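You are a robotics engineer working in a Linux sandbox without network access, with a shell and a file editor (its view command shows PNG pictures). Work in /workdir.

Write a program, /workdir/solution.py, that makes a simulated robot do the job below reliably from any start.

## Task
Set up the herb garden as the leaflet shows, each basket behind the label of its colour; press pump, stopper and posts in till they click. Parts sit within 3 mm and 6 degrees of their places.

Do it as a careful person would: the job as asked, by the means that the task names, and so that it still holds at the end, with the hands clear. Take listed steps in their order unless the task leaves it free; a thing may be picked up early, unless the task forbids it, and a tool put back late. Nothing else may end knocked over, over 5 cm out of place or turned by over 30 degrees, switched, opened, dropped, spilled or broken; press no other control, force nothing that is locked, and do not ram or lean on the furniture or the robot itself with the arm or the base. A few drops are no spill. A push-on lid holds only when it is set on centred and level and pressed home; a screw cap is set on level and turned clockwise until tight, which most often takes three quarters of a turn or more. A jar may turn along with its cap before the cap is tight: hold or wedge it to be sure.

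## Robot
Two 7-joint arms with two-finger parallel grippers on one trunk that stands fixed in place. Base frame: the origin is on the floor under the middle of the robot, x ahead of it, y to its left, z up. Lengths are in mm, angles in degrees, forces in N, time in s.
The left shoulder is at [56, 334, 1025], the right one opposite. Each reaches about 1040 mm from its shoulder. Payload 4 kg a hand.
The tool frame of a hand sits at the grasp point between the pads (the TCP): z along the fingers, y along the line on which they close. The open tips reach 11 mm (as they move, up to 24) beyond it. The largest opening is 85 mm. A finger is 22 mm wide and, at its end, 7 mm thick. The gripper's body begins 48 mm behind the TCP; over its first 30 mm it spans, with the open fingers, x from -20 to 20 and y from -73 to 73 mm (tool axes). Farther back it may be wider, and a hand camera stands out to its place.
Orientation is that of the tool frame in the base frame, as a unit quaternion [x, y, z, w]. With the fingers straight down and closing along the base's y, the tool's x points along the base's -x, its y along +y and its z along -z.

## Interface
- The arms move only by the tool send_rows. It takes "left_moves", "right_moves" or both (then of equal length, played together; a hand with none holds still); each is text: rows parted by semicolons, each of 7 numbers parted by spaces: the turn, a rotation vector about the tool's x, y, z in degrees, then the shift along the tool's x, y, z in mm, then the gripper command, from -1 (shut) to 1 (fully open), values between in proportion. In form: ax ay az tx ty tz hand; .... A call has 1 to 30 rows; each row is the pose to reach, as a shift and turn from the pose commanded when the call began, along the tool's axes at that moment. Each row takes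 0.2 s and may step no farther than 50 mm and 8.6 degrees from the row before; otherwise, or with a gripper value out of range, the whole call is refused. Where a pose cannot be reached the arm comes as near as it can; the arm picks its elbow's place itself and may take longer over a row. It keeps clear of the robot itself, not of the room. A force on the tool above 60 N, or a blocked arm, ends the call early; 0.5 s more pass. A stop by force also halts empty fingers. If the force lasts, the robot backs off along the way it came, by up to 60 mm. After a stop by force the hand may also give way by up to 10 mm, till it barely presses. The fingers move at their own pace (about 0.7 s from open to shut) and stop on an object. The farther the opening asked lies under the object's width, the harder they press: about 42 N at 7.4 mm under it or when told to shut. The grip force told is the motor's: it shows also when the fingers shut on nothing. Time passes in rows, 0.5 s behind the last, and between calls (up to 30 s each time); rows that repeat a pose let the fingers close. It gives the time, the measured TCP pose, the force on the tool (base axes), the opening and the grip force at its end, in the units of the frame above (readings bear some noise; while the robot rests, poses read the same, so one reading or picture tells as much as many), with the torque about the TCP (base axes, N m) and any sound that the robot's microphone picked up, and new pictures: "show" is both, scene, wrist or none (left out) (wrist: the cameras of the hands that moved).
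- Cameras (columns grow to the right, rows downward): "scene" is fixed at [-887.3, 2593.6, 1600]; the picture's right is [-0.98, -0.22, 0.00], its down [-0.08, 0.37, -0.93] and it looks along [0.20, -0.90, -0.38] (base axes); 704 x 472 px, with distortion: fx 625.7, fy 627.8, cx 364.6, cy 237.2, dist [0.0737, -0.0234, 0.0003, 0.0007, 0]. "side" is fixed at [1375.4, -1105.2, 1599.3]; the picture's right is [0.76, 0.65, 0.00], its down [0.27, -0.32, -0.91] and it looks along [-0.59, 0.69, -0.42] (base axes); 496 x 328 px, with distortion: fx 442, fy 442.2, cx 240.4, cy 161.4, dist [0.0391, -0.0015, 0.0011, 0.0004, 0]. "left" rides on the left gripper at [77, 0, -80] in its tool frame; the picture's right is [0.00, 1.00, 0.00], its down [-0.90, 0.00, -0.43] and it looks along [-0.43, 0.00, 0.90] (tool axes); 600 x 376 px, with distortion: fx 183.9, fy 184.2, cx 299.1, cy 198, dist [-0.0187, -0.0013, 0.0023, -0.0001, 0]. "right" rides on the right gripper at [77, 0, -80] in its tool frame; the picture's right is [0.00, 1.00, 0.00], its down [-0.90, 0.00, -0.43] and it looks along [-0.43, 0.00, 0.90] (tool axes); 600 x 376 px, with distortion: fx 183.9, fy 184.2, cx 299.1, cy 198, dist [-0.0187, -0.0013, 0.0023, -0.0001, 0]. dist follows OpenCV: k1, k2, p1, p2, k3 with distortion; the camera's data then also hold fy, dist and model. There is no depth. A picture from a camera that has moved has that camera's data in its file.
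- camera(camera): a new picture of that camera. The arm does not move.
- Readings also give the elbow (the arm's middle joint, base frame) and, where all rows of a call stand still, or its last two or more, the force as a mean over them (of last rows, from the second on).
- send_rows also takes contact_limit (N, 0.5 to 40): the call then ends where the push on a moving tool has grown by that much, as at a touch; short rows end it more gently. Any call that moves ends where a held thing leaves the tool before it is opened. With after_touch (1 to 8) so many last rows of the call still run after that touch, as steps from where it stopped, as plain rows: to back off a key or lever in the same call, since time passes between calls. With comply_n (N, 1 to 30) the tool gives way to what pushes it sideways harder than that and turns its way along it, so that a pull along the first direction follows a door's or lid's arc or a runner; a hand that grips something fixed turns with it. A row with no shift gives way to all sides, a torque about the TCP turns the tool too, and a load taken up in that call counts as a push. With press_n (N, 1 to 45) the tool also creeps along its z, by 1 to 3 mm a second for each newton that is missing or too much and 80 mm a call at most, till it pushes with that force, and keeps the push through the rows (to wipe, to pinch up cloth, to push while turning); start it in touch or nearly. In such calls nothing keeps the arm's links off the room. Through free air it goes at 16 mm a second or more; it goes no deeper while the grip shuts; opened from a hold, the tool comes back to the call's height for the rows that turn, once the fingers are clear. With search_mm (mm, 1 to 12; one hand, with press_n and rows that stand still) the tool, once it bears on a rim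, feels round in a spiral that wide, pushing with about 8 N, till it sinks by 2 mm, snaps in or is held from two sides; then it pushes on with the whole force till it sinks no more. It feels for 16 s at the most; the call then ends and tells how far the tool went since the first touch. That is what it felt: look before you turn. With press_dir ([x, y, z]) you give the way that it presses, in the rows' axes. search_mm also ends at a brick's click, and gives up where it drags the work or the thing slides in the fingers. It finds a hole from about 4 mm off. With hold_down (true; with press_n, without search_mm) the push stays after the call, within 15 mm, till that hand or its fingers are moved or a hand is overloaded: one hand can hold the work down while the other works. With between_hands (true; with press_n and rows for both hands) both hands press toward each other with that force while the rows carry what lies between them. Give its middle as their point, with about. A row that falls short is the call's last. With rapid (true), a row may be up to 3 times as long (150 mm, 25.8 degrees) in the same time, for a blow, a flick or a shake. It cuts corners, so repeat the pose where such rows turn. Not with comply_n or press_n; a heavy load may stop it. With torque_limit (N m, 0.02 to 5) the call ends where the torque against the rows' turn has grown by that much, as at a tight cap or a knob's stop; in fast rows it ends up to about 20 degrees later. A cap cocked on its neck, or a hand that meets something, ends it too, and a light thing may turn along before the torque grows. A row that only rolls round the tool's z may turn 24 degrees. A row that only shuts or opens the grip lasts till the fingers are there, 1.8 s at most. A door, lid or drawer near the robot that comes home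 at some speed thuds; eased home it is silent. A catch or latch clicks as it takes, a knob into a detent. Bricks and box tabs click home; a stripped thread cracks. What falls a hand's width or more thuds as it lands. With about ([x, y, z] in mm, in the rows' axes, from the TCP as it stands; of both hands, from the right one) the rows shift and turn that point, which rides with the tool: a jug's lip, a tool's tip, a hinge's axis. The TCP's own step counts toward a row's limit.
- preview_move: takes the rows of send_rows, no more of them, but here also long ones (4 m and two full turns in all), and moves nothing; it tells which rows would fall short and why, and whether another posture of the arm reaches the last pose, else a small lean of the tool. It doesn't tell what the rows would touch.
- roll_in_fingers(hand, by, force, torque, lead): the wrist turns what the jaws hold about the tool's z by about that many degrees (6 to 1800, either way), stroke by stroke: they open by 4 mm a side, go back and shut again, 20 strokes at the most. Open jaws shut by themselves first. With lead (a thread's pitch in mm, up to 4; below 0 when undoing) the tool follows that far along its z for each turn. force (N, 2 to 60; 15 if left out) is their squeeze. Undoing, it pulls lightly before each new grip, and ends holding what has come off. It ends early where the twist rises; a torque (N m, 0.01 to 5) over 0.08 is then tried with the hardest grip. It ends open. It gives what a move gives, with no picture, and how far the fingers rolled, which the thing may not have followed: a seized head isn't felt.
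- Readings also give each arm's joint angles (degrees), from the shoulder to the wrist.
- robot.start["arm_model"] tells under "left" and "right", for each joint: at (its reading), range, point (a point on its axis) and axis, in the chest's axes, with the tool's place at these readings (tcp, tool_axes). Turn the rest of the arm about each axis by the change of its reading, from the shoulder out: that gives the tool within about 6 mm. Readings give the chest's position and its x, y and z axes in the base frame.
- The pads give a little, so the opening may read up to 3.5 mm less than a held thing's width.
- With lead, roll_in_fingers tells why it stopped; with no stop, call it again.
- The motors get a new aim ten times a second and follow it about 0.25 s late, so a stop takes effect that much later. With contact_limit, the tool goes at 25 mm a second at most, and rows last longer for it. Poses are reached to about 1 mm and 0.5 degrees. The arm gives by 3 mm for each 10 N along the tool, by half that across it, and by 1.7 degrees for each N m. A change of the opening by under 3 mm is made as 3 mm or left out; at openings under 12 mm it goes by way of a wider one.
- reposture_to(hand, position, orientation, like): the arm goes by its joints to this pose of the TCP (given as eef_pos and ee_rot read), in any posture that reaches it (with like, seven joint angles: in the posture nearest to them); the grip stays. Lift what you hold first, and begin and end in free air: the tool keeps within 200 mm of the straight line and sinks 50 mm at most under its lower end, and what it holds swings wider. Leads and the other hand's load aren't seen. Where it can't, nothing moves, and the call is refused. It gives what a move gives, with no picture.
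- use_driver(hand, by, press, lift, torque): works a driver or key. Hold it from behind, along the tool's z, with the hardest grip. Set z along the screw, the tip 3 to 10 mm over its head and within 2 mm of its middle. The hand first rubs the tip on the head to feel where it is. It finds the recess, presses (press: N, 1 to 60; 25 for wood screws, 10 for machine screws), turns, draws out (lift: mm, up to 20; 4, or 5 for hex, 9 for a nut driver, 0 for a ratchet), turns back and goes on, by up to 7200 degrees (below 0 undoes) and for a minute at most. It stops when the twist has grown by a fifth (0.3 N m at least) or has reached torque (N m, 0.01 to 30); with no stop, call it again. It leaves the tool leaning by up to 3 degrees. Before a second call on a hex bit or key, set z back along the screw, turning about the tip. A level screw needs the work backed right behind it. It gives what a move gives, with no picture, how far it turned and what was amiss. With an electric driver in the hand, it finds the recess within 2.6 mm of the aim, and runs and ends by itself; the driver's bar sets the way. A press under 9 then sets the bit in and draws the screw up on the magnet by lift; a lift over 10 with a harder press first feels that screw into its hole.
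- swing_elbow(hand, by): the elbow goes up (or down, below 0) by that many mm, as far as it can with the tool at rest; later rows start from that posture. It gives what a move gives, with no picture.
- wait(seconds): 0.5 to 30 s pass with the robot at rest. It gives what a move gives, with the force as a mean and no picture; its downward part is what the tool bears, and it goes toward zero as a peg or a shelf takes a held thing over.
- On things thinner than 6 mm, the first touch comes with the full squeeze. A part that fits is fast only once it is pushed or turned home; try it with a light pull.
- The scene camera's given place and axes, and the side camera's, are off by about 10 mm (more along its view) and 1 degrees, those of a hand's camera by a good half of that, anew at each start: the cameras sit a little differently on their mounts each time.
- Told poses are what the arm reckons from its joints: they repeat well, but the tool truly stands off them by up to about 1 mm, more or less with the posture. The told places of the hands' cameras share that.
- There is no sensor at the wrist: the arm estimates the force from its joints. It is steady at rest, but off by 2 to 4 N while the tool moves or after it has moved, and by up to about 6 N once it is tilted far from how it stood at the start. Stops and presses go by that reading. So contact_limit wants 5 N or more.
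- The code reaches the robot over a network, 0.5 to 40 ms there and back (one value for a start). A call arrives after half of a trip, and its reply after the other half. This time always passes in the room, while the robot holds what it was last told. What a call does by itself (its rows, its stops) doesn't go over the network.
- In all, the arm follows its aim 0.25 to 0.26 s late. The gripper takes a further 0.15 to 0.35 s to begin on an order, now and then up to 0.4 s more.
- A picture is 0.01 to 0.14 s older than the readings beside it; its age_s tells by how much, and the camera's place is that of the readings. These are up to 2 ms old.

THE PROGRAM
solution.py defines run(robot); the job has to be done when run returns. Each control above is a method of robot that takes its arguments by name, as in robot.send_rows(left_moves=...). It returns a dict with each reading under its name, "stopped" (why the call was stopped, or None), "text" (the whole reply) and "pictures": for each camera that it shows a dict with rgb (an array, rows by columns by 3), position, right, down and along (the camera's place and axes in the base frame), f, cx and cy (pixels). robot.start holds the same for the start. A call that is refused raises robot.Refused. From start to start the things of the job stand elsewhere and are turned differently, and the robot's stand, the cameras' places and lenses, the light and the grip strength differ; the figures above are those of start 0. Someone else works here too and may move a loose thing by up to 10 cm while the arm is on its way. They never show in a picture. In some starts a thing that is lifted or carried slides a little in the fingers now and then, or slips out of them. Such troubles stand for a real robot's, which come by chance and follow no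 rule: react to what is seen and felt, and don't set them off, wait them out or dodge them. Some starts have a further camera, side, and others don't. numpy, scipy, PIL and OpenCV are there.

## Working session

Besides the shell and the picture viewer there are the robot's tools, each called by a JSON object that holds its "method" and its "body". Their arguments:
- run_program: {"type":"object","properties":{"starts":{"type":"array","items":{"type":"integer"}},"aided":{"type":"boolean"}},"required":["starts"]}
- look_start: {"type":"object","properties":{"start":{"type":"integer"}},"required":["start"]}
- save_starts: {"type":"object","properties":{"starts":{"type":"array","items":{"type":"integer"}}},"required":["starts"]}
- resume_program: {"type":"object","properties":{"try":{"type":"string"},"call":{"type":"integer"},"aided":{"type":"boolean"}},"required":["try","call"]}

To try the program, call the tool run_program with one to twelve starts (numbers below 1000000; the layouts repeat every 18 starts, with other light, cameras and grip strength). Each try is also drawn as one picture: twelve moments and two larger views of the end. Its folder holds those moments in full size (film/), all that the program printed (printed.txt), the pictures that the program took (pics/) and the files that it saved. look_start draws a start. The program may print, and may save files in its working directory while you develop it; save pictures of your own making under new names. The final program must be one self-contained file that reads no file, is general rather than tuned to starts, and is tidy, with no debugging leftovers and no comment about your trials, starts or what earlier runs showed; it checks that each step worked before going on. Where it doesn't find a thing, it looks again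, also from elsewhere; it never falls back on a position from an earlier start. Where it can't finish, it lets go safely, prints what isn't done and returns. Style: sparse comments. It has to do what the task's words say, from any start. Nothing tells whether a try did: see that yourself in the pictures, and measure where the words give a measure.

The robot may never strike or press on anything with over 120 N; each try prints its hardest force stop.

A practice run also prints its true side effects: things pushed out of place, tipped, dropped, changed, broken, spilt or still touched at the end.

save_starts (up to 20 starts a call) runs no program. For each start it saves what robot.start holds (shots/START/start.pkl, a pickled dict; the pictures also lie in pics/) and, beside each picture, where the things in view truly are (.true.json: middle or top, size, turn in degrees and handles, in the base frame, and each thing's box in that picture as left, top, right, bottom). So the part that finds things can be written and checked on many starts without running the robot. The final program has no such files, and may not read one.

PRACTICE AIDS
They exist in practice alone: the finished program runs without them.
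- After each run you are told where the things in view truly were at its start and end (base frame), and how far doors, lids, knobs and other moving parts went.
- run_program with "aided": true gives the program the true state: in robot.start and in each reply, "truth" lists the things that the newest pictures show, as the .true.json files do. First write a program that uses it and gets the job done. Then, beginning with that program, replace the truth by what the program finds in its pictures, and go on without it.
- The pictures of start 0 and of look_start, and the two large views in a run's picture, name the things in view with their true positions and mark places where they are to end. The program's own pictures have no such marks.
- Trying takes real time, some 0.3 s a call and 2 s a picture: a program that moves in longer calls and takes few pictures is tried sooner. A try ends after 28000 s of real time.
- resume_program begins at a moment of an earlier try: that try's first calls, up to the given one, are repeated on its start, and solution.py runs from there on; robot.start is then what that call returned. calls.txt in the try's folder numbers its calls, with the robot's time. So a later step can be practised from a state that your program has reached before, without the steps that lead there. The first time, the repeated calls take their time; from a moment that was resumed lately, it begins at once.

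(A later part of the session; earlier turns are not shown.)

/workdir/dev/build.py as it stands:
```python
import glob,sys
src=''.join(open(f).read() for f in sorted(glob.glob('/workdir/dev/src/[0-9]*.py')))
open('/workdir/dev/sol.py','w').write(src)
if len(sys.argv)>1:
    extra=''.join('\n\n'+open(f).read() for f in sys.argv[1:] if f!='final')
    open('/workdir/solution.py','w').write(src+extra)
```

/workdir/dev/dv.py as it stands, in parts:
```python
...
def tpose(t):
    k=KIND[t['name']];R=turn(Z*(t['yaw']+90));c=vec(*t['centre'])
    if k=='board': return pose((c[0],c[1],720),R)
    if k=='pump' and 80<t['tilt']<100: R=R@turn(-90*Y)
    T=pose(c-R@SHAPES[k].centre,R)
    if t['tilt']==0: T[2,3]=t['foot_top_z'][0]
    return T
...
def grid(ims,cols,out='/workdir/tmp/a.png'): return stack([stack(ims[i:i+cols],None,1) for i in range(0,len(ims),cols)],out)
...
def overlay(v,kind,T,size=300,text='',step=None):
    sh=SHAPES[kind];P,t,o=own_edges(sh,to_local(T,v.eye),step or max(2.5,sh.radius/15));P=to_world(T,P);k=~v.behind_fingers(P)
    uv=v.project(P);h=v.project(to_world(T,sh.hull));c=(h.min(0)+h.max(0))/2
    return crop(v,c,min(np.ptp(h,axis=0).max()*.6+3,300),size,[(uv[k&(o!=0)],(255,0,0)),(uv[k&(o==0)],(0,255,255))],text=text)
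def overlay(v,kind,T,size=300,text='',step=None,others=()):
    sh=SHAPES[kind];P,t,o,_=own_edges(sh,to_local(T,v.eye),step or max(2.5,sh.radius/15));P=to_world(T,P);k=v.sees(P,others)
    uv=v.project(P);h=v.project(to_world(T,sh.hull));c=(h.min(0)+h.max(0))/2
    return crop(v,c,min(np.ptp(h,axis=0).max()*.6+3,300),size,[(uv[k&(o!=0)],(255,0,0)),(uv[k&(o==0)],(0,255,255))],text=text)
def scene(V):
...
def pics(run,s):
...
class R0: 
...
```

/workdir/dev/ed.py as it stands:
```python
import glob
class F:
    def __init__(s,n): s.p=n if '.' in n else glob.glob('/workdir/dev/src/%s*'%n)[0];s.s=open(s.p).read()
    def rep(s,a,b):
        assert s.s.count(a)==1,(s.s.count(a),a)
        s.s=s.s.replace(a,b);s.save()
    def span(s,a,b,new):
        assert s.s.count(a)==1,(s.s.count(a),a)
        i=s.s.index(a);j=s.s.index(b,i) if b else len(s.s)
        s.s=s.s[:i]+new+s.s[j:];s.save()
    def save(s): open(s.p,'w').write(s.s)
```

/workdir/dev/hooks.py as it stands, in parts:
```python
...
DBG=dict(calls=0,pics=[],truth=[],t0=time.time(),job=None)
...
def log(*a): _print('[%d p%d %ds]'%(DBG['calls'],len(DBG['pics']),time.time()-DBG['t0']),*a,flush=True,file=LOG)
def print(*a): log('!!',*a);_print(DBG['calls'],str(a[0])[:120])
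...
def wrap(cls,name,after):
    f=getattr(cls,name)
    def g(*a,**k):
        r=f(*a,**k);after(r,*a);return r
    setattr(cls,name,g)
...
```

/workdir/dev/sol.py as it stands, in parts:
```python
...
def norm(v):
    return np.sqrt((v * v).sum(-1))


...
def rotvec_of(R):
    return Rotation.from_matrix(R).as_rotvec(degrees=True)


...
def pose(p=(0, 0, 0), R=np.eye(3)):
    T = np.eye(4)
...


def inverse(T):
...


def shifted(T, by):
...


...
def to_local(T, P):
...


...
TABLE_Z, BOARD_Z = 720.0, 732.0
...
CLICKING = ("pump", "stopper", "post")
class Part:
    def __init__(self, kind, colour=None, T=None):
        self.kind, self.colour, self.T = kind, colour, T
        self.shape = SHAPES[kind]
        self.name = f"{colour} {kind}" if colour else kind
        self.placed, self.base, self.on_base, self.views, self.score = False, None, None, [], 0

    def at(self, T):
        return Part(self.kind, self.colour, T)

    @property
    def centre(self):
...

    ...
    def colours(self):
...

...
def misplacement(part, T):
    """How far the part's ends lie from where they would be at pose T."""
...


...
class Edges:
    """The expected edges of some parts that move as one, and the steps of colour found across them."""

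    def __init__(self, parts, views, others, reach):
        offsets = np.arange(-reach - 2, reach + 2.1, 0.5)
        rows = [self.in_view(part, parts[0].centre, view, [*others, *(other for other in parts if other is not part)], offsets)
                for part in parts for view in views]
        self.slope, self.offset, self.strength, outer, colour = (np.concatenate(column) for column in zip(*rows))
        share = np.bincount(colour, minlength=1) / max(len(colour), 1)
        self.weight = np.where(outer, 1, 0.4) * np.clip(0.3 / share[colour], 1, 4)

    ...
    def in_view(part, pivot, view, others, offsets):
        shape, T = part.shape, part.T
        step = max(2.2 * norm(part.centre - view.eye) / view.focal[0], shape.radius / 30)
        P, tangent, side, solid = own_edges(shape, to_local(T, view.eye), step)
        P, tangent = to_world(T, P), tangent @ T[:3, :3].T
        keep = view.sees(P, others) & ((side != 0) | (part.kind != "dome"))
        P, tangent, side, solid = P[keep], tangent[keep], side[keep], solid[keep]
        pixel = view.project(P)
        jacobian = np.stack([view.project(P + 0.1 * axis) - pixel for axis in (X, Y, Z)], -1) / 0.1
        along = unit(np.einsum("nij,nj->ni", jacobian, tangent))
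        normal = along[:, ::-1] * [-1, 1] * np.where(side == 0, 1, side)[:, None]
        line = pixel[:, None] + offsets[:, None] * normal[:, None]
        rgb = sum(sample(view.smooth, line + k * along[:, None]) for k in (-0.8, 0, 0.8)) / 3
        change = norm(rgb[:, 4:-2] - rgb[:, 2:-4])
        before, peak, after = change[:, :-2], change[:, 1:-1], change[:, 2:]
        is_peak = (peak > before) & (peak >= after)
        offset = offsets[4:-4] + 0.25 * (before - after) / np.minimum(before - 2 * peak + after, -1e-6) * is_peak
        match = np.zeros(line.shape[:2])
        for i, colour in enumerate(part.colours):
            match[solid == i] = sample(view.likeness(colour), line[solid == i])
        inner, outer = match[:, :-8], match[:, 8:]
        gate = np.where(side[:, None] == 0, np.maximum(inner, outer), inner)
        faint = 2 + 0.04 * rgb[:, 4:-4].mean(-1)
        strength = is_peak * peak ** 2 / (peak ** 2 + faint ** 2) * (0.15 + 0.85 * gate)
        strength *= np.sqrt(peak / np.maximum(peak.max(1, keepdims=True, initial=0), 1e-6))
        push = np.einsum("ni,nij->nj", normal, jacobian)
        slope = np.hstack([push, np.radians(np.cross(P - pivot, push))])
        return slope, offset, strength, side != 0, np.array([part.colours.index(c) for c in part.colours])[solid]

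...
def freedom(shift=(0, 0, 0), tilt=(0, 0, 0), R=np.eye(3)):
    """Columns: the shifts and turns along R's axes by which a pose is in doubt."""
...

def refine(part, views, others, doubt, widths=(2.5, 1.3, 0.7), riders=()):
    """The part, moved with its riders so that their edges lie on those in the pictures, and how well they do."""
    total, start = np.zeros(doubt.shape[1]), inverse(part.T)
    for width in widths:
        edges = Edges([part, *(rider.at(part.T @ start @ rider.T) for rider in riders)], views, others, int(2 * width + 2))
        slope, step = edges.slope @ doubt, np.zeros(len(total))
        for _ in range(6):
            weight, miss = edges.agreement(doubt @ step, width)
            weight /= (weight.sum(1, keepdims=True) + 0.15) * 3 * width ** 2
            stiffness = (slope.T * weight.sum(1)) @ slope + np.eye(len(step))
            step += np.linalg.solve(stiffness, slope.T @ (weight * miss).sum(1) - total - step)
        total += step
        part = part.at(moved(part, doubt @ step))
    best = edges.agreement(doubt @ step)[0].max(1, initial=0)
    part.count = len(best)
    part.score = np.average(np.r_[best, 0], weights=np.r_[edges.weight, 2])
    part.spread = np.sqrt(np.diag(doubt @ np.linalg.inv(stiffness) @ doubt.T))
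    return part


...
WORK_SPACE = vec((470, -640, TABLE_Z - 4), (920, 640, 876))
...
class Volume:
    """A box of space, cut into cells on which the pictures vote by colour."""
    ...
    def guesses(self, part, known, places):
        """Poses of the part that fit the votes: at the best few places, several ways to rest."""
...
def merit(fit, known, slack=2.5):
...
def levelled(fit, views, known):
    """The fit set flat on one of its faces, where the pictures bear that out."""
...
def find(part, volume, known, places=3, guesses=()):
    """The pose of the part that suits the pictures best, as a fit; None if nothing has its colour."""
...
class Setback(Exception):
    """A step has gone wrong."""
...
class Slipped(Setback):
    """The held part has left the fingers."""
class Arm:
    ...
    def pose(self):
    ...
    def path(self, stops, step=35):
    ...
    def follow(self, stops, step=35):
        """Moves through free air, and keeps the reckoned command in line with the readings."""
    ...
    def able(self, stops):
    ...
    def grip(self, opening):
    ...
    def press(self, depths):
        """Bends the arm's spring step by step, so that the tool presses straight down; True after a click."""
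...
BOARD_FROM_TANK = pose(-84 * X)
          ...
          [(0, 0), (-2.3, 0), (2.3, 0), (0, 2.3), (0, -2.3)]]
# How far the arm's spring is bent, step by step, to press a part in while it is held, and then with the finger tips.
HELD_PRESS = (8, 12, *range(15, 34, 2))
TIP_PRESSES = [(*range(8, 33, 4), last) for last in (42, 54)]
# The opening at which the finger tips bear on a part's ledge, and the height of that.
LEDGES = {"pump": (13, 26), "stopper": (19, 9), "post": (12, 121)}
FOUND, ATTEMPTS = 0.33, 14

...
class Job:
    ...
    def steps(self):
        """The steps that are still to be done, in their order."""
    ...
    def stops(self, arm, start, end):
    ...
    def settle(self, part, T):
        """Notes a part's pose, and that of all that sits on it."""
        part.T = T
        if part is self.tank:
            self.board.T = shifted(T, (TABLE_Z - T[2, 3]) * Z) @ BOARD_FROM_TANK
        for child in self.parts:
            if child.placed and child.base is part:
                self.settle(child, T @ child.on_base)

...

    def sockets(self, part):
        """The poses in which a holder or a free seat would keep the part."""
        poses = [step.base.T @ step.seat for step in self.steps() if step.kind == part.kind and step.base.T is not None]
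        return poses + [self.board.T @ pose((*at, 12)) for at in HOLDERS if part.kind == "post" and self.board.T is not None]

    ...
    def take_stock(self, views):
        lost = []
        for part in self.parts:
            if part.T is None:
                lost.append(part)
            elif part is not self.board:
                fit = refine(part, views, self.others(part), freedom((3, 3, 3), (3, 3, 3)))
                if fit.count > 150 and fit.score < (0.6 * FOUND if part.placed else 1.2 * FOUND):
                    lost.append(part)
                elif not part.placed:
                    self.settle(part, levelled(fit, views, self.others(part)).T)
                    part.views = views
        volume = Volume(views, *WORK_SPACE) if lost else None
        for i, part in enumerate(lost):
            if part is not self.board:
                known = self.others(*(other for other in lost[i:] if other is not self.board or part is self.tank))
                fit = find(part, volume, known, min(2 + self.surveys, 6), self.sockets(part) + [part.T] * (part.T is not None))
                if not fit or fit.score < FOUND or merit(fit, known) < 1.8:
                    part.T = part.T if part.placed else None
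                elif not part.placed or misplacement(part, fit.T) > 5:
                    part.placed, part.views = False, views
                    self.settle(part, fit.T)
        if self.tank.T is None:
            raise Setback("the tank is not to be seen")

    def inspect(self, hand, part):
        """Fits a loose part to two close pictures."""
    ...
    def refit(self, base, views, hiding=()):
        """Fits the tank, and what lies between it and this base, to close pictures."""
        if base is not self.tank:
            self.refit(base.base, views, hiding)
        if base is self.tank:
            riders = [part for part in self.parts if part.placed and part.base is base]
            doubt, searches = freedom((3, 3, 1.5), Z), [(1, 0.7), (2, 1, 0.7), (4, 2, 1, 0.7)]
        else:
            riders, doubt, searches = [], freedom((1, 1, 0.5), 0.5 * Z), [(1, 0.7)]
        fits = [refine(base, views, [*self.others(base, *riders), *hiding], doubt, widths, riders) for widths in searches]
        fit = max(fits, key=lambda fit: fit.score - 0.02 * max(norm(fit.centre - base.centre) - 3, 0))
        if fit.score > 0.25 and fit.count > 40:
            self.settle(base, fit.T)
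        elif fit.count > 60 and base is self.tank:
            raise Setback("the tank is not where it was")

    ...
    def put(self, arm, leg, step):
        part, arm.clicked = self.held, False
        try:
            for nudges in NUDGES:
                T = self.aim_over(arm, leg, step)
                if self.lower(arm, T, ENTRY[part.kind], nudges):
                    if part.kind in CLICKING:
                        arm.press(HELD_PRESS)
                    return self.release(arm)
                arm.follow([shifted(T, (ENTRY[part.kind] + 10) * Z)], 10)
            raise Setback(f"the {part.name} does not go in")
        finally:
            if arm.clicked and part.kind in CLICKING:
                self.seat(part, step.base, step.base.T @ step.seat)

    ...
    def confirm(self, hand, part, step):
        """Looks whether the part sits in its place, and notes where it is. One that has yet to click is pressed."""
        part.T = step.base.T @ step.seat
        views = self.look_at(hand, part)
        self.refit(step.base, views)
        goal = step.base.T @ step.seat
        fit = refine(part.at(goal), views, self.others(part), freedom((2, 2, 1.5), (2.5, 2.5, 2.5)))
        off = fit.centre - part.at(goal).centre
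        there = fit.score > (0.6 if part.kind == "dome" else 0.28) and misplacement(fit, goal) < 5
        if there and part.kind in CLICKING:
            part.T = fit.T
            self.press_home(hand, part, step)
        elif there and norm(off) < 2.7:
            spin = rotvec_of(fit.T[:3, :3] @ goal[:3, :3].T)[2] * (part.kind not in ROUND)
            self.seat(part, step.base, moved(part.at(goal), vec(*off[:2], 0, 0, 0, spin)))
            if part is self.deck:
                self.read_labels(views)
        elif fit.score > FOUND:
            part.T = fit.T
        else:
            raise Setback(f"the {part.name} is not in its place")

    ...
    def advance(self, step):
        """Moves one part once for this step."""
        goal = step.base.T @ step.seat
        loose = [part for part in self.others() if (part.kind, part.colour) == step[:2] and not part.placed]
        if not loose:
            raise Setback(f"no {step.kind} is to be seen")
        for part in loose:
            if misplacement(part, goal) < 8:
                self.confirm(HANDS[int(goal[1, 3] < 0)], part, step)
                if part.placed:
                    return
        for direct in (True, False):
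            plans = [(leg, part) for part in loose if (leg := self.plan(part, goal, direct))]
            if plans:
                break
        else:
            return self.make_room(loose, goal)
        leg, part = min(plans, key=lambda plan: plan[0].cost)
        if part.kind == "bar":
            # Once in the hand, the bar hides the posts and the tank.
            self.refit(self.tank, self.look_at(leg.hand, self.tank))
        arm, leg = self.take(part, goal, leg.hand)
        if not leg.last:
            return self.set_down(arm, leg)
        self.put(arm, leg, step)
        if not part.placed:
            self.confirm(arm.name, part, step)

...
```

```bash
cd /workdir/dev; cat > t_x.py <<'E'
from dv import *
V=pics(37,68)
W=V[46:62];ims=[]
S=scene(V[:16])
for d in [p for p in S if p.kind=='dome']:
    others=[p for p in V[46].parts if norm(p.centre-d.centre)>10]
    for WW in (V[:16],W):
        f=refine(d,WW,others,freedom((3,3,3),(3,3,3)));print(d.centre,f.score,f.count,merit(f,others))
    near=sorted(W,key=lambda v:norm(v.eye-d.centre))[:6]
    for v in near:
        g=refine(f,[v],others,freedom((.1,.1,.1)),(0.7,))
        ims.append(overlay(v,'dome',f.T,200,'%s %.2f/%d'%(v.hand,g.score,g.count),others=others,step=9))
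grid(ims,6)
E
python t_x.py
```

```text
[ 554. -200.  747.] 0.3755161728182112 681 4.580265956582896
[ 554. -200.  747.] 0.3621733090746913 587 3.9291483730511056
[ 722. -375.  735.] 0.5623635045944915 573 8.674046824967409
[ 722. -375.  735.] 0.6585111970451382 592 11.1560589164334
[ 632. -196.  747.] 0.3518805029026335 714 4.058365266167796
[ 632. -196.  747.] 0.29405720768349236 623 2.347664889123941
```

View /workdir/tmp/a.png

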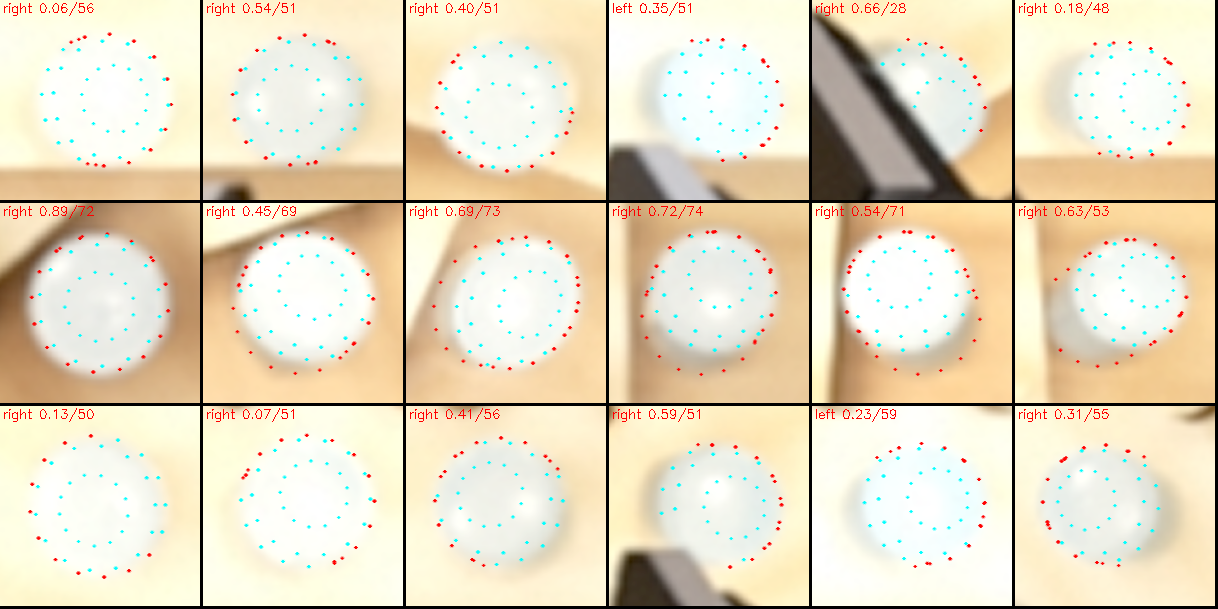

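```bash
cd /workdir/dev && cat allstock.sh t_stock.py; ls ../tmp/surv; cat > t_y.py <<'E'
from dv import *
V=pics(37,23)
W=V[41:57];P=V[41].parts
print([v.tag for v in W])
tank=P[0];true=[t for v in W for t in v.truth if t['name']=='garden tank'][0];print(true,tank.centre)
T=tpose(true);M=T@inverse(tank.T)
on=[p for p in P if p is not tank and abs(to_local(tank.T,p.centre)[0])<60 and abs(to_local(tank.T,p.centre)[1])<130 and p.kind!='board'];print([p.kind for p in on])
rest=[p for p in P if p is not tank and p not in on]
R=[p.at(M@p.T) for p in on]
D=freedom((3,3,3),(3,3,3))
for name,o,r in(('bare',rest,[]),('occl',rest+R,[]),('joint',rest,R)):
    f=refine(tank.at(T),W,o,D,riders=r);print(name,f.score,f.count,f.centre)
for p in R:
    f=refine(p,W,rest+[tank.at(T)]+[q for q in R if q is not p],D);print(p.kind,f.score,f.count)
vol=Volume(W,*WORK_SPACE)
for g in vol.guesses(tank,[p for p in rest if p.kind!='board'],3): print(g[:3,3],rotvec_of(g[:3,:3]))
E
python t_y.py
```

```text
(python t_stock.py 0:74 0:28 0:4 0:35 0:17 0:12 0:7 0:23 0:2 0:3 0:5 0:8 > /tmp/a.txt 2>&1 &) ; sleep 4; python t_stock.py 0:0 0:1 0:9 0:11 0:13 0:15 0:16 0:24 0:27 0:31 0:34 0:47; sleep 8; cat /tmp/a.txt
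from dv import *
class R: 
    start={f'{h}_{k}':v for h in HANDS for k,v in (('eef_pos',[0,0,0]),('ee_rot',[0,0,0,1]))}
def test(V,name):
    S=scene(V);j=Job(R);j.surveys=1;t=time.time();j.take_stock(V);out=[];sc=[]
    for r in j.parts:
        if r.T is None: out.append(r.name+' LOST');continue
        if r.kind=='board': continue
        p=min([p for p in S if p.kind==r.kind and p.colour==r.colour],key=lambda p:norm(p.centre-r.centre))
        f=refine(r,V,j.others(r),freedom((.1,.1,.1),(.1,.1,.1)),(.7,));sc.append('%s%.0f/%.0f'%(r.kind[:2],100*f.score,support_gap(r,j.others(r))))
        if norm(r.centre-p.centre)>3.5 or abs(angle(r.T[:3,2],Z)-p.truth['tilt'])>5 or r.kind in('deck','tank') and misplacement(r,p.T)>4: out.append('%s %s tilt %.0f/%d'%(r.name,r.centre-p.centre,angle(r.T[:3,2],Z),p.truth['tilt']))
    print(name,'%.0fs'%(time.time()-t),' '.join(sc),out,flush=True)
    pickle.dump([(p.kind,p.colour,p.T) for p in j.others()],open(f'/workdir/tmp/det{int(name.split(":")[1])%18}.pkl','wb'))
for a in sys.argv[1:]:
    run,s=map(int,a.split(':'))
    if run==0: V=surv(s)
    elif run==9: V=views(9,s);balance(V)
    else: V=pics(run,s)[:16]
    test(V,a)
0.pkl
1.pkl
11.pkl
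12.pkl
13.pkl
15.pkl
16.pkl
17.pkl
2.pkl
23.pkl
24.pkl
27.pkl
28.pkl
3.pkl
31.pkl
34.pkl
35.pkl
4.pkl
47.pkl
5.pkl
7.pkl
74.pkl
8.pkl
9.pkl
['look', 'look', 'look', 'look', 'look', 'look', 'look', 'look', 'look', 'look', 'look', 'look', 'look', 'look', 'look', 'look']
{'name': 'garden tank', 'centre': [755.0, 11.0, 764.0], 'size': [272.0, 110.0, 65.0], 'yaw': -89.0, 'tilt': 0, 'foot_top_z': [732.0, 797.0]} [754.21 -15.74 764.75]
['deck', 'pump', 'stopper', 'post']
bare 0.21351233699136227 5790 [756.84  11.39 763.07]
occl 0.4204971828077419 1441 [756.41  11.34 763.11]
joint 0.46503794139716126 8757 [756.96  11.73 763.23]
deck 0.48864414194227346 5125
pump 0.25234161158394136 227
stopper 0.6309846550632028 477
post 0.5534209745968123 1111
[757.  10. 732.] [0. 0. 0.]
[725.29   8.54 732.  ] [0. 0. 4.]
[ 765.29 -231.46  732.  ] [0. 0. 4.]
```

```bash
cd /workdir/dev && python - <<'E'
from ed import F
f=F('20')
f.rep('''        self.placed, self.base, self.on_base, self.views, self.score = False, None, None, [], 0

    def at(self, T):
        return Part(self.kind, self.colour, T)
''','''        self.placed, self.base, self.on_base, self.views, self.score = False, None, None, [], 0
        self.riders = list(riders)

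    def at(self, T):
        return Part(self.kind, self.colour, T, self.riders)
''')
f.rep("def __init__(self, kind, colour=None, T=None):","def __init__(self, kind, colour=None, T=None, riders=()):")
f=F('50')
f.span('''    """The expected edges of some parts''','''        self.slope, self.offset''','''    """The expected edges of a part and its riders in some pictures, and the steps of colour found across them."""

    def __init__(self, part, views, others, reach):
        offsets = np.arange(-reach - 2, reach + 2.1, 0.5)
        group = [part] + [rider.at(part.T @ rider.on_base) for rider in part.riders]
        others = [other for other in [*others, *group] if other not in part.riders]
        rows = [self.in_view(member, part.centre, view, [other for other in others if other is not member], offsets)
                for member in group for view in views]
''')
f.span('''def refine(''','''        slope, step = edges''','''def refine(part, views, others, doubt, widths=(2.5, 1.3, 0.7)):
    """The part, moved so that its edges lie on those in the pictures, and how well they do."""
    total = np.zeros(doubt.shape[1])
    for width in widths:
        edges = Edges(part, views, others, int(2 * width + 2))
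''')
f.rep("faint = 2 + 0.04 * rgb[:, 4:-4].mean(-1)","faint = 2.5 + 0.04 * (rgb * (rgb < 250))[:, 4:-4].mean(-1)")
f.rep('''        return slope, offset, strength, side != 0, np.array([part.colours.index(c) for c in part.colours])[solid]''',
'''        colour, unclipped = np.array([part.colours.index(c) for c in part.colours])[solid], (rgb[:, 2:-2] < 246).any((1, 2))
        return [column[unclipped] for column in (slope, offset, strength, side != 0, colour)]''')
f.rep("faint = 2.5 +","faint = 2 +")
f=F('80')
f.span('''        if base is self.tank:
            riders''','''        fit = max(fits''','''        doubt = freedom((3, 3, 1.5), Z) if base is self.tank else freedom((1, 1, 0.5), 0.5 * Z)
        searches = [(1, 0.7), (2, 1, 0.7), (4, 2, 1, 0.7)][:3 if base is self.tank else 1]
        fits = [refine(base, views, [*self.others(base), *hiding], doubt, widths) for widths in searches]
''')
f.span('''        if part is self.tank:
            self.board.T''','''    def sockets''','''        if part is self.tank and self.board.T is None:
            self.board.T = shifted(T, (TABLE_Z - T[2, 3]) * Z) @ BOARD_FROM_TANK
        for child in self.parts:
            if child.placed and child.base is part:
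                self.settle(child, T @ child.on_base)
        self.tank.riders = [child for child in self.parts if child.placed and child.base is self.tank]

    def seat(self, part, base, T):
        part.placed, part.base, part.on_base = True, base, inverse(base.T) @ T
        self.settle(part, T)

''')
f.rep('''                    part.placed, part.views = False, views
                    self.settle(part, fit.T)
        if self.tank.T is None:
            raise Setback("the tank is not to be seen")''','''                    part.placed, part.views = False, views
                    self.settle(part, fit.T)
            if self.tank.T is None:
                raise Setback("the tank is not to be seen")''')
f.span('''# How far the arm's spring is bent''','''FOUND, ATTEMPTS''','''# How far the arm's spring is bent, step by step, to press a part in; and the harder presses that may follow.
PRESS = (8, 12, *range(15, 34, 2))
HARD_PRESSES = [(*range(8, 33, 4), last) for last in (42, 54)]
# These parts would slide in the grip, so the finger tips press them: at this opening, on a ledge of this height.
LEDGES = {"pump": (13, 26), "stopper": (19, 9)}
''')
f.rep('''                    if part.kind in CLICKING:
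                        arm.press(HELD_PRESS)
''','''                    for depths in [PRESS] * (part.kind in CLICKING) + HARD_PRESSES * (part.kind == "post"):
                        arm.press(depths)
''')
f.rep("TIP_PRESSES","HARD_PRESSES")
f.rep('''        if there and part.kind in CLICKING:''','''        if there and part.kind in LEDGES:''')
f.rep('''        elif there and norm(off) < 2.7:''','''        elif there and norm(off) < 2.7 and part.kind not in CLICKING:''')
f.rep('''if misplacement(part, goal) < 8:''','''if misplacement(part, goal) < 8 and part.kind != "post":''')
E
python - <<'E'
import sys;sys.path.insert(0,'/workdir/dev')
from dv import *
V=pics(36,68)[:16]
pickle.dump([dict(rgb=v.rgb,f=v.focal[0],fy=v.focal[1],cx=v.middle[0],cy=v.middle[1],dist=v.lens,position=v.eye,right=v.camera[:3,0],down=v.camera[:3,1],along=v.camera[:3,2],hand=v.hand,width=v.opening,tool=v.tool,camera=v.camera,truth=v.truth) for v in V],open('/workdir/tmp/surv/68.pkl','wb'))
E
sed -i 's/0:5 0:8 >/0:5 0:8 0:68 >/; s/sleep 8;/sleep 30;/' allstock.sh
cat > t_y.py <<'E'
from dv import *
V=pics(37,23)
W=V[41:57];j=Job(R0);j.surveys=2
for q in V[41].parts:
    next(p for p in j.parts if (p.kind,p.colour)==(q.kind,q.colour) and p.T is None).T=q.T
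for s in j.steps():
    for p in j.others():
        if (p.kind,p.colour)==s[:2] and not p.placed and (s.base.placed or s.base is j.tank) and misplacement(p,s.base.T@s.seat)<4: j.seat(p,s.base,p.T);break
print([p.name for p in j.parts if p.placed]);t=time.time()
j.take_stock(W);print([(p.name,p.centre) for p in j.parts if p.placed],[p.name for p in j.parts if p.T is None],j.tank.centre,time.time()-t)
E
python t_y.py; python t_x.py
```

```text
['deck', 'pump', 'stopper', 'post']
[('deck', array([756.9 ,  11.18, 803.22])), ('stopper', array([787.44, -52.56, 804.97])), ('post', array([755.33, 130.89, 846.72]))] [] [756.7   11.9  763.22] 42.26904344558716
[ 554. -200.  747.] 0.41973513969436094 679 5.7257766257166995
[ 554. -200.  747.] 0.4131239637799233 563 5.056924646134327
[ 722. -375.  735.] 0.567230334001013 575 8.805874060593585
[ 722. -375.  735.] 0.6553278339474163 594 11.097302429065547
[ 632. -196.  747.] 0.4103749798458722 714 5.621383224050634
[ 632. -196.  747.] 0.36187174058737703 611 4.001212729271078
```

```bash
cd /workdir/dev && python - <<'E'
from ed import F
f=F('80')
f.span('''    def take_stock(self, views):''','''    def inspect(self''','''    def still_there(self, part, views):
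        if part.T is None or part.placed and part.kind == "pump":
            return part.T is not None
        fit = refine(part, views, self.others(part), freedom((3, 3, 3), (3, 3, 3)))
        if fit.count > 150 and fit.score < (0.6 * FOUND if part.placed else 1.1 * FOUND):
            return False
        if not part.placed:
            self.settle(part, levelled(fit, views, self.others(part)).T)
            part.views = views
        return True

    def search(self, part, volume, known):
        fit = find(part, volume, known, min(2 + self.surveys, 6), self.sockets(part) + [part.T] * (part.T is not None))
        if not fit or fit.score < FOUND or merit(fit, known) < 1.8:
            part.T = part.T if part.placed else None
        elif not part.placed or misplacement(part, fit.T) > 5:
            part.placed, part.views = False, volume.views
            self.settle(part, fit.T)

    def take_stock(self, views):
        volume = functools.cache(lambda: Volume(views, *WORK_SPACE))
        if not self.still_there(self.tank, views):
            self.search(self.tank, volume(), [])
        if self.tank.T is None:
            raise Setback("the tank is not to be seen")
        lost = [part for part in self.parts if part not in (self.tank, self.board) and not self.still_there(part, views)]
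        for i, part in enumerate(lost):
            self.search(part, volume(), self.others(*lost[i:]))

''')
E
python t_y.py; sed -i 's/sleep 30;/sleep 45;/' allstock.sh; (bash allstock.sh > /tmp/allstock.txt 2>&1 &) ; sleep 480; cat /tmp/allstock.txt
```

```text
['deck', 'pump', 'stopper', 'post']
[('deck', array([756.95,  11.21, 803.18])), ('pump', array([780.25,  12.21, 754.68])), ('stopper', array([787.5 , -52.53, 804.93])), ('post', array([755.35, 130.92, 846.68]))] [] [756.75  11.93 763.18] 37.177141189575195
0:0 42s ta65/0 de58/-0 ba71/-0 ba56/-0 ba57/-0 ba59/0 pu59/0 st74/-1 pl76/1 pl65/0 pl60/0 do66/-0 do68/-0 do49/-0 po46/1 po44/0 []
0:1 42s ta68/-0 de62/-0 ba80/-1 ba64/-0 ba66/-0 ba62/-0 pu71/0 st81/-1 pl83/1 pl76/0 pl81/1 do72/-1 do82/-0 do60/-1 po51/0 po50/0 []
0:9 42s ta66/0 de59/1 ba72/0 ba61/0 ba62/-0 ba60/0 pu62/0 st73/-0 pl82/1 pl79/1 pl67/0 do66/-1 do72/-1 do57/-1 po54/0 po49/1 []
0:11 42s ta64/-0 de55/-0 ba65/-1 ba66/-1 ba63/-1 ba64/-0 pu58/-0 st68/-1 pl81/-0 pl73/0 pl77/-0 do58/-2 do56/-3 do65/-2 po62/0 po57/-0 ['dome [ 0.6  -0.52 -1.31] tilt 22/27']
0:13 39s ta65/-0 de60/-0 ba76/-1 ba67/-0 ba68/-0 ba67/0 pu66/-0 st74/-0 pl81/1 pl73/1 pl69/-0 do65/-0 do64/0 do60/-0 po53/1 po49/1 []
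0:15 40s ta65/-1 de59/-0 ba76/-1 ba69/-1 ba68/-1 ba66/-1 pu62/-0 st75/-1 pl75/-1 pl77/-0 pl81/0 do73/-1 do69/-1 do73/-2 po59/0 po52/0 []
0:16 41s ta63/-1 de60/-1 ba79/-0 ba60/-2 ba60/-1 ba56/-2 pu65/-1 st74/-1 pl74/-1 pl69/-0 pl68/0 do56/-2 do55/-1 do53/-1 po55/-0 po51/-0 []
0:24 40s ta62/-1 de53/-1 ba71/-1 ba61/-1 ba61/-1 ba59/-0 pu63/-0 st71/-2 pl68/-0 pl69/0 pl74/1 do62/-1 do60/-0 do61/0 po56/0 po53/0 []
0:27 42s ta68/-0 de56/-1 ba78/-1 ba57/-0 ba57/-0 ba57/0 pu54/-0 st68/-0 pl81/0 pl75/0 pl64/0 do66/-0 do72/-1 do56/-1 po48/0 po47/0 []
0:31 37s ta66/-1 de59/-1 ba68/-1 ba62/-1 ba63/-1 ba61/-1 pu62/-1 st71/-1 pl82/-0 pl74/-0 pl72/-1 do55/-1 do55/-0 do53/-1 po54/0 po51/0 []
0:34 38s ta70/-0 de62/-1 ba82/-1 ba67/-0 ba68/-0 ba62/-0 pu71/-0 st81/-1 pl87/1 pl75/0 pl78/1 do59/-0 do63/-0 do62/-0 po61/0 po56/0 []
```

```bash
sleep 100; tail -15 /tmp/allstock.txt | cut -c1-200; cd /workdir/dev && cat > x_drop.py <<'E'
wrap(Job,'press_home',lambda r,j,h,p,s:log('  HOME',p.name,p.placed))
_tr=Job.travel
def _travel(j,arm,end,then=()):
    if 'rng' not in DBG:
        DBG['rng']=r=np.random.default_rng(int(abs(j.robot.start['left_eef_pos'][0]*10+j.robot.start['right_eef_pos'][1]*1000)))
        DBG['due']={k:r.integers(n) for k,n in dict(pump=1,deck=1,stopper=1,basket=3,plug=3,dome=3,post=2,bar=1).items() if r.random()<(0.8 if k=='pump' else .5)};log('DUE',DBG['due'])
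    p,r=j.held,DBG['rng']
    if p and p.kind in DBG['due'] and norm(end[:2,3]-j.tank.centre[:2])<150 and end[2,3]>810 and sum(q.placed for q in j.parts if q.kind==p.kind)==DBG['due'][p.kind]:
        del DBG['due'][p.kind]
        if r.random()<.5 or not arm.able(j.stops(arm,arm.command,end)): _tr(j,arm,end,then)
        else:
            poses=arm.path(j.stops(arm,arm.command,end),30);arm.follow(poses[:max(1,int(len(poses)*r.uniform(.4,1)))])
        log('DROP',p.name,to_local(j.tank.T,(arm.pose@inverse(j.grasp))[:3,3]))
        arm.grip(arm.opening+8);raise Slipped('dropped on purpose')
    return _tr(j,arm,end,then)
Job.travel=_travel
ATTEMPTS=8
E
python build.py hooks.py x_drop.py
```

```text
0:34 38s ta70/-0 de62/-1 ba82/-1 ba67/-0 ba68/-0 ba62/-0 pu71/-0 st81/-1 pl87/1 pl75/0 pl78/1 do59/-0 do63/-0 do62/-0 po61/0 po56/0 []
0:47 41s ta52/0 de48/-0 ba60/-0 ba61/-0 ba62/-0 ba59/0 pu53/-2 st60/-0 pl66/1 pl63/0 pl61/0 do50/0 do59/-2 do63/-1 po59/1 po50/0 []
0:74 45s ta54/1 de54/1 ba64/-0 ba63/0 ba64/0 ba61/1 pu44/1 st67/-0 pl74/1 pl67/0 pl72/2 do71/0 do52/-0 do56/-0 po54/0 po50/1 []
0:28 41s ta57/1 de62/1 ba66/1 ba61/1 ba64/0 ba59/1 pu64/1 st77/-0 pl75/1 pl63/1 pl64/2 do59/0 do64/-0 do57/-0 po57/0 po56/0 []
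0:4 40s ta56/-1 de59/-1 ba64/-1 ba56/-1 ba60/-1 ba54/-1 pu60/-1 st69/-2 pl61/-1 pl56/-1 pl49/-1 do76/-1 do59/-2 do63/-2 po40/-0 po39/-0 []
0:35 40s ta62/-0 de58/-1 ba65/-1 ba66/0 ba64/0 ba64/0 pu62/1 st71/-0 pl81/1 pl67/1 pl70/1 do69/2 do55/0 do52/0 po60/0 po59/1 []
0:17 38s ta57/1 de51/-0 ba66/-2 ba54/0 ba56/0 ba55/1 pu52/0 st63/-0 pl64/1 pl68/0 pl63/1 do69/0 do54/-1 do52/-1 po49/0 po46/1 []
0:12 35s ta66/0 de64/-0 ba79/-1 ba69/-0 ba66/-0 ba67/-0 pu70/-0 st81/-1 pl80/0 pl75/0 pl84/1 do68/-1 do62/-1 po66/1 po65/0 ['dome LOST']
0:7 40s ta67/-1 de60/-0 ba80/-1 ba69/-1 ba70/-1 ba67/-1 pu63/-1 st81/-1 pl79/-0 pl71/-0 pl66/-1 do69/-1 do71/-1 do83/-1 po57/-0 po50/-0 []
0:23 42s ta52/-1 de55/-0 ba75/-0 ba58/-1 ba59/-0 ba57/-0 pu52/-0 st65/-2 pl73/0 pl63/-0 pl61/-1 do56/-2 do55/-0 do57/-1 po59/-1 po60/-1 []
0:2 43s ta58/-0 de60/-1 ba70/-1 ba66/-0 ba67/0 ba65/-0 pu66/-3 st75/-1 pl72/1 pl67/0 pl60/0 do80/0 do68/-1 do62/-0 po53/0 po47/1 ['pump [ 1.18  0.7  -1.63] tilt 95/90']
0:3 40s ta67/-0 de61/-1 ba71/-2 ba67/0 ba66/0 ba67/0 pu65/-1 st75/-1 pl83/1 pl76/1 pl75/1 do66/-0 do76/-0 do58/0 po63/1 po56/1 []
0:5 40s ta62/-1 de58/-0 ba70/-0 ba63/-0 ba64/-1 ba61/-0 pu53/1 st71/-1 pl75/-0 pl67/-1 pl75/-0 do69/-1 do68/-1 do62/-1 po45/0 po43/0 []
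0:8 41s ta67/-1 de51/-1 ba69/-1 ba65/-1 ba66/-1 ba65/-1 pu55/-1 st72/-1 pl88/1 pl76/-0 pl81/-0 do61/-1 do66/-1 do66/-1 po59/0 po58/0 ['deck [ 1.65  0.6  -1.05] tilt 5/6']
0:68 37s ta48/-0 de54/-1 ba54/-1 ba57/-0 ba58/-0 ba53/0 pu49/-1 st65/-2 pl64/-0 pl66/0 pl55/1 do64/-1 do43/-1 do41/-1 po53/1 po53/0 ['deck [ 3.02  1.18 -1.45] tilt 0/0']
```

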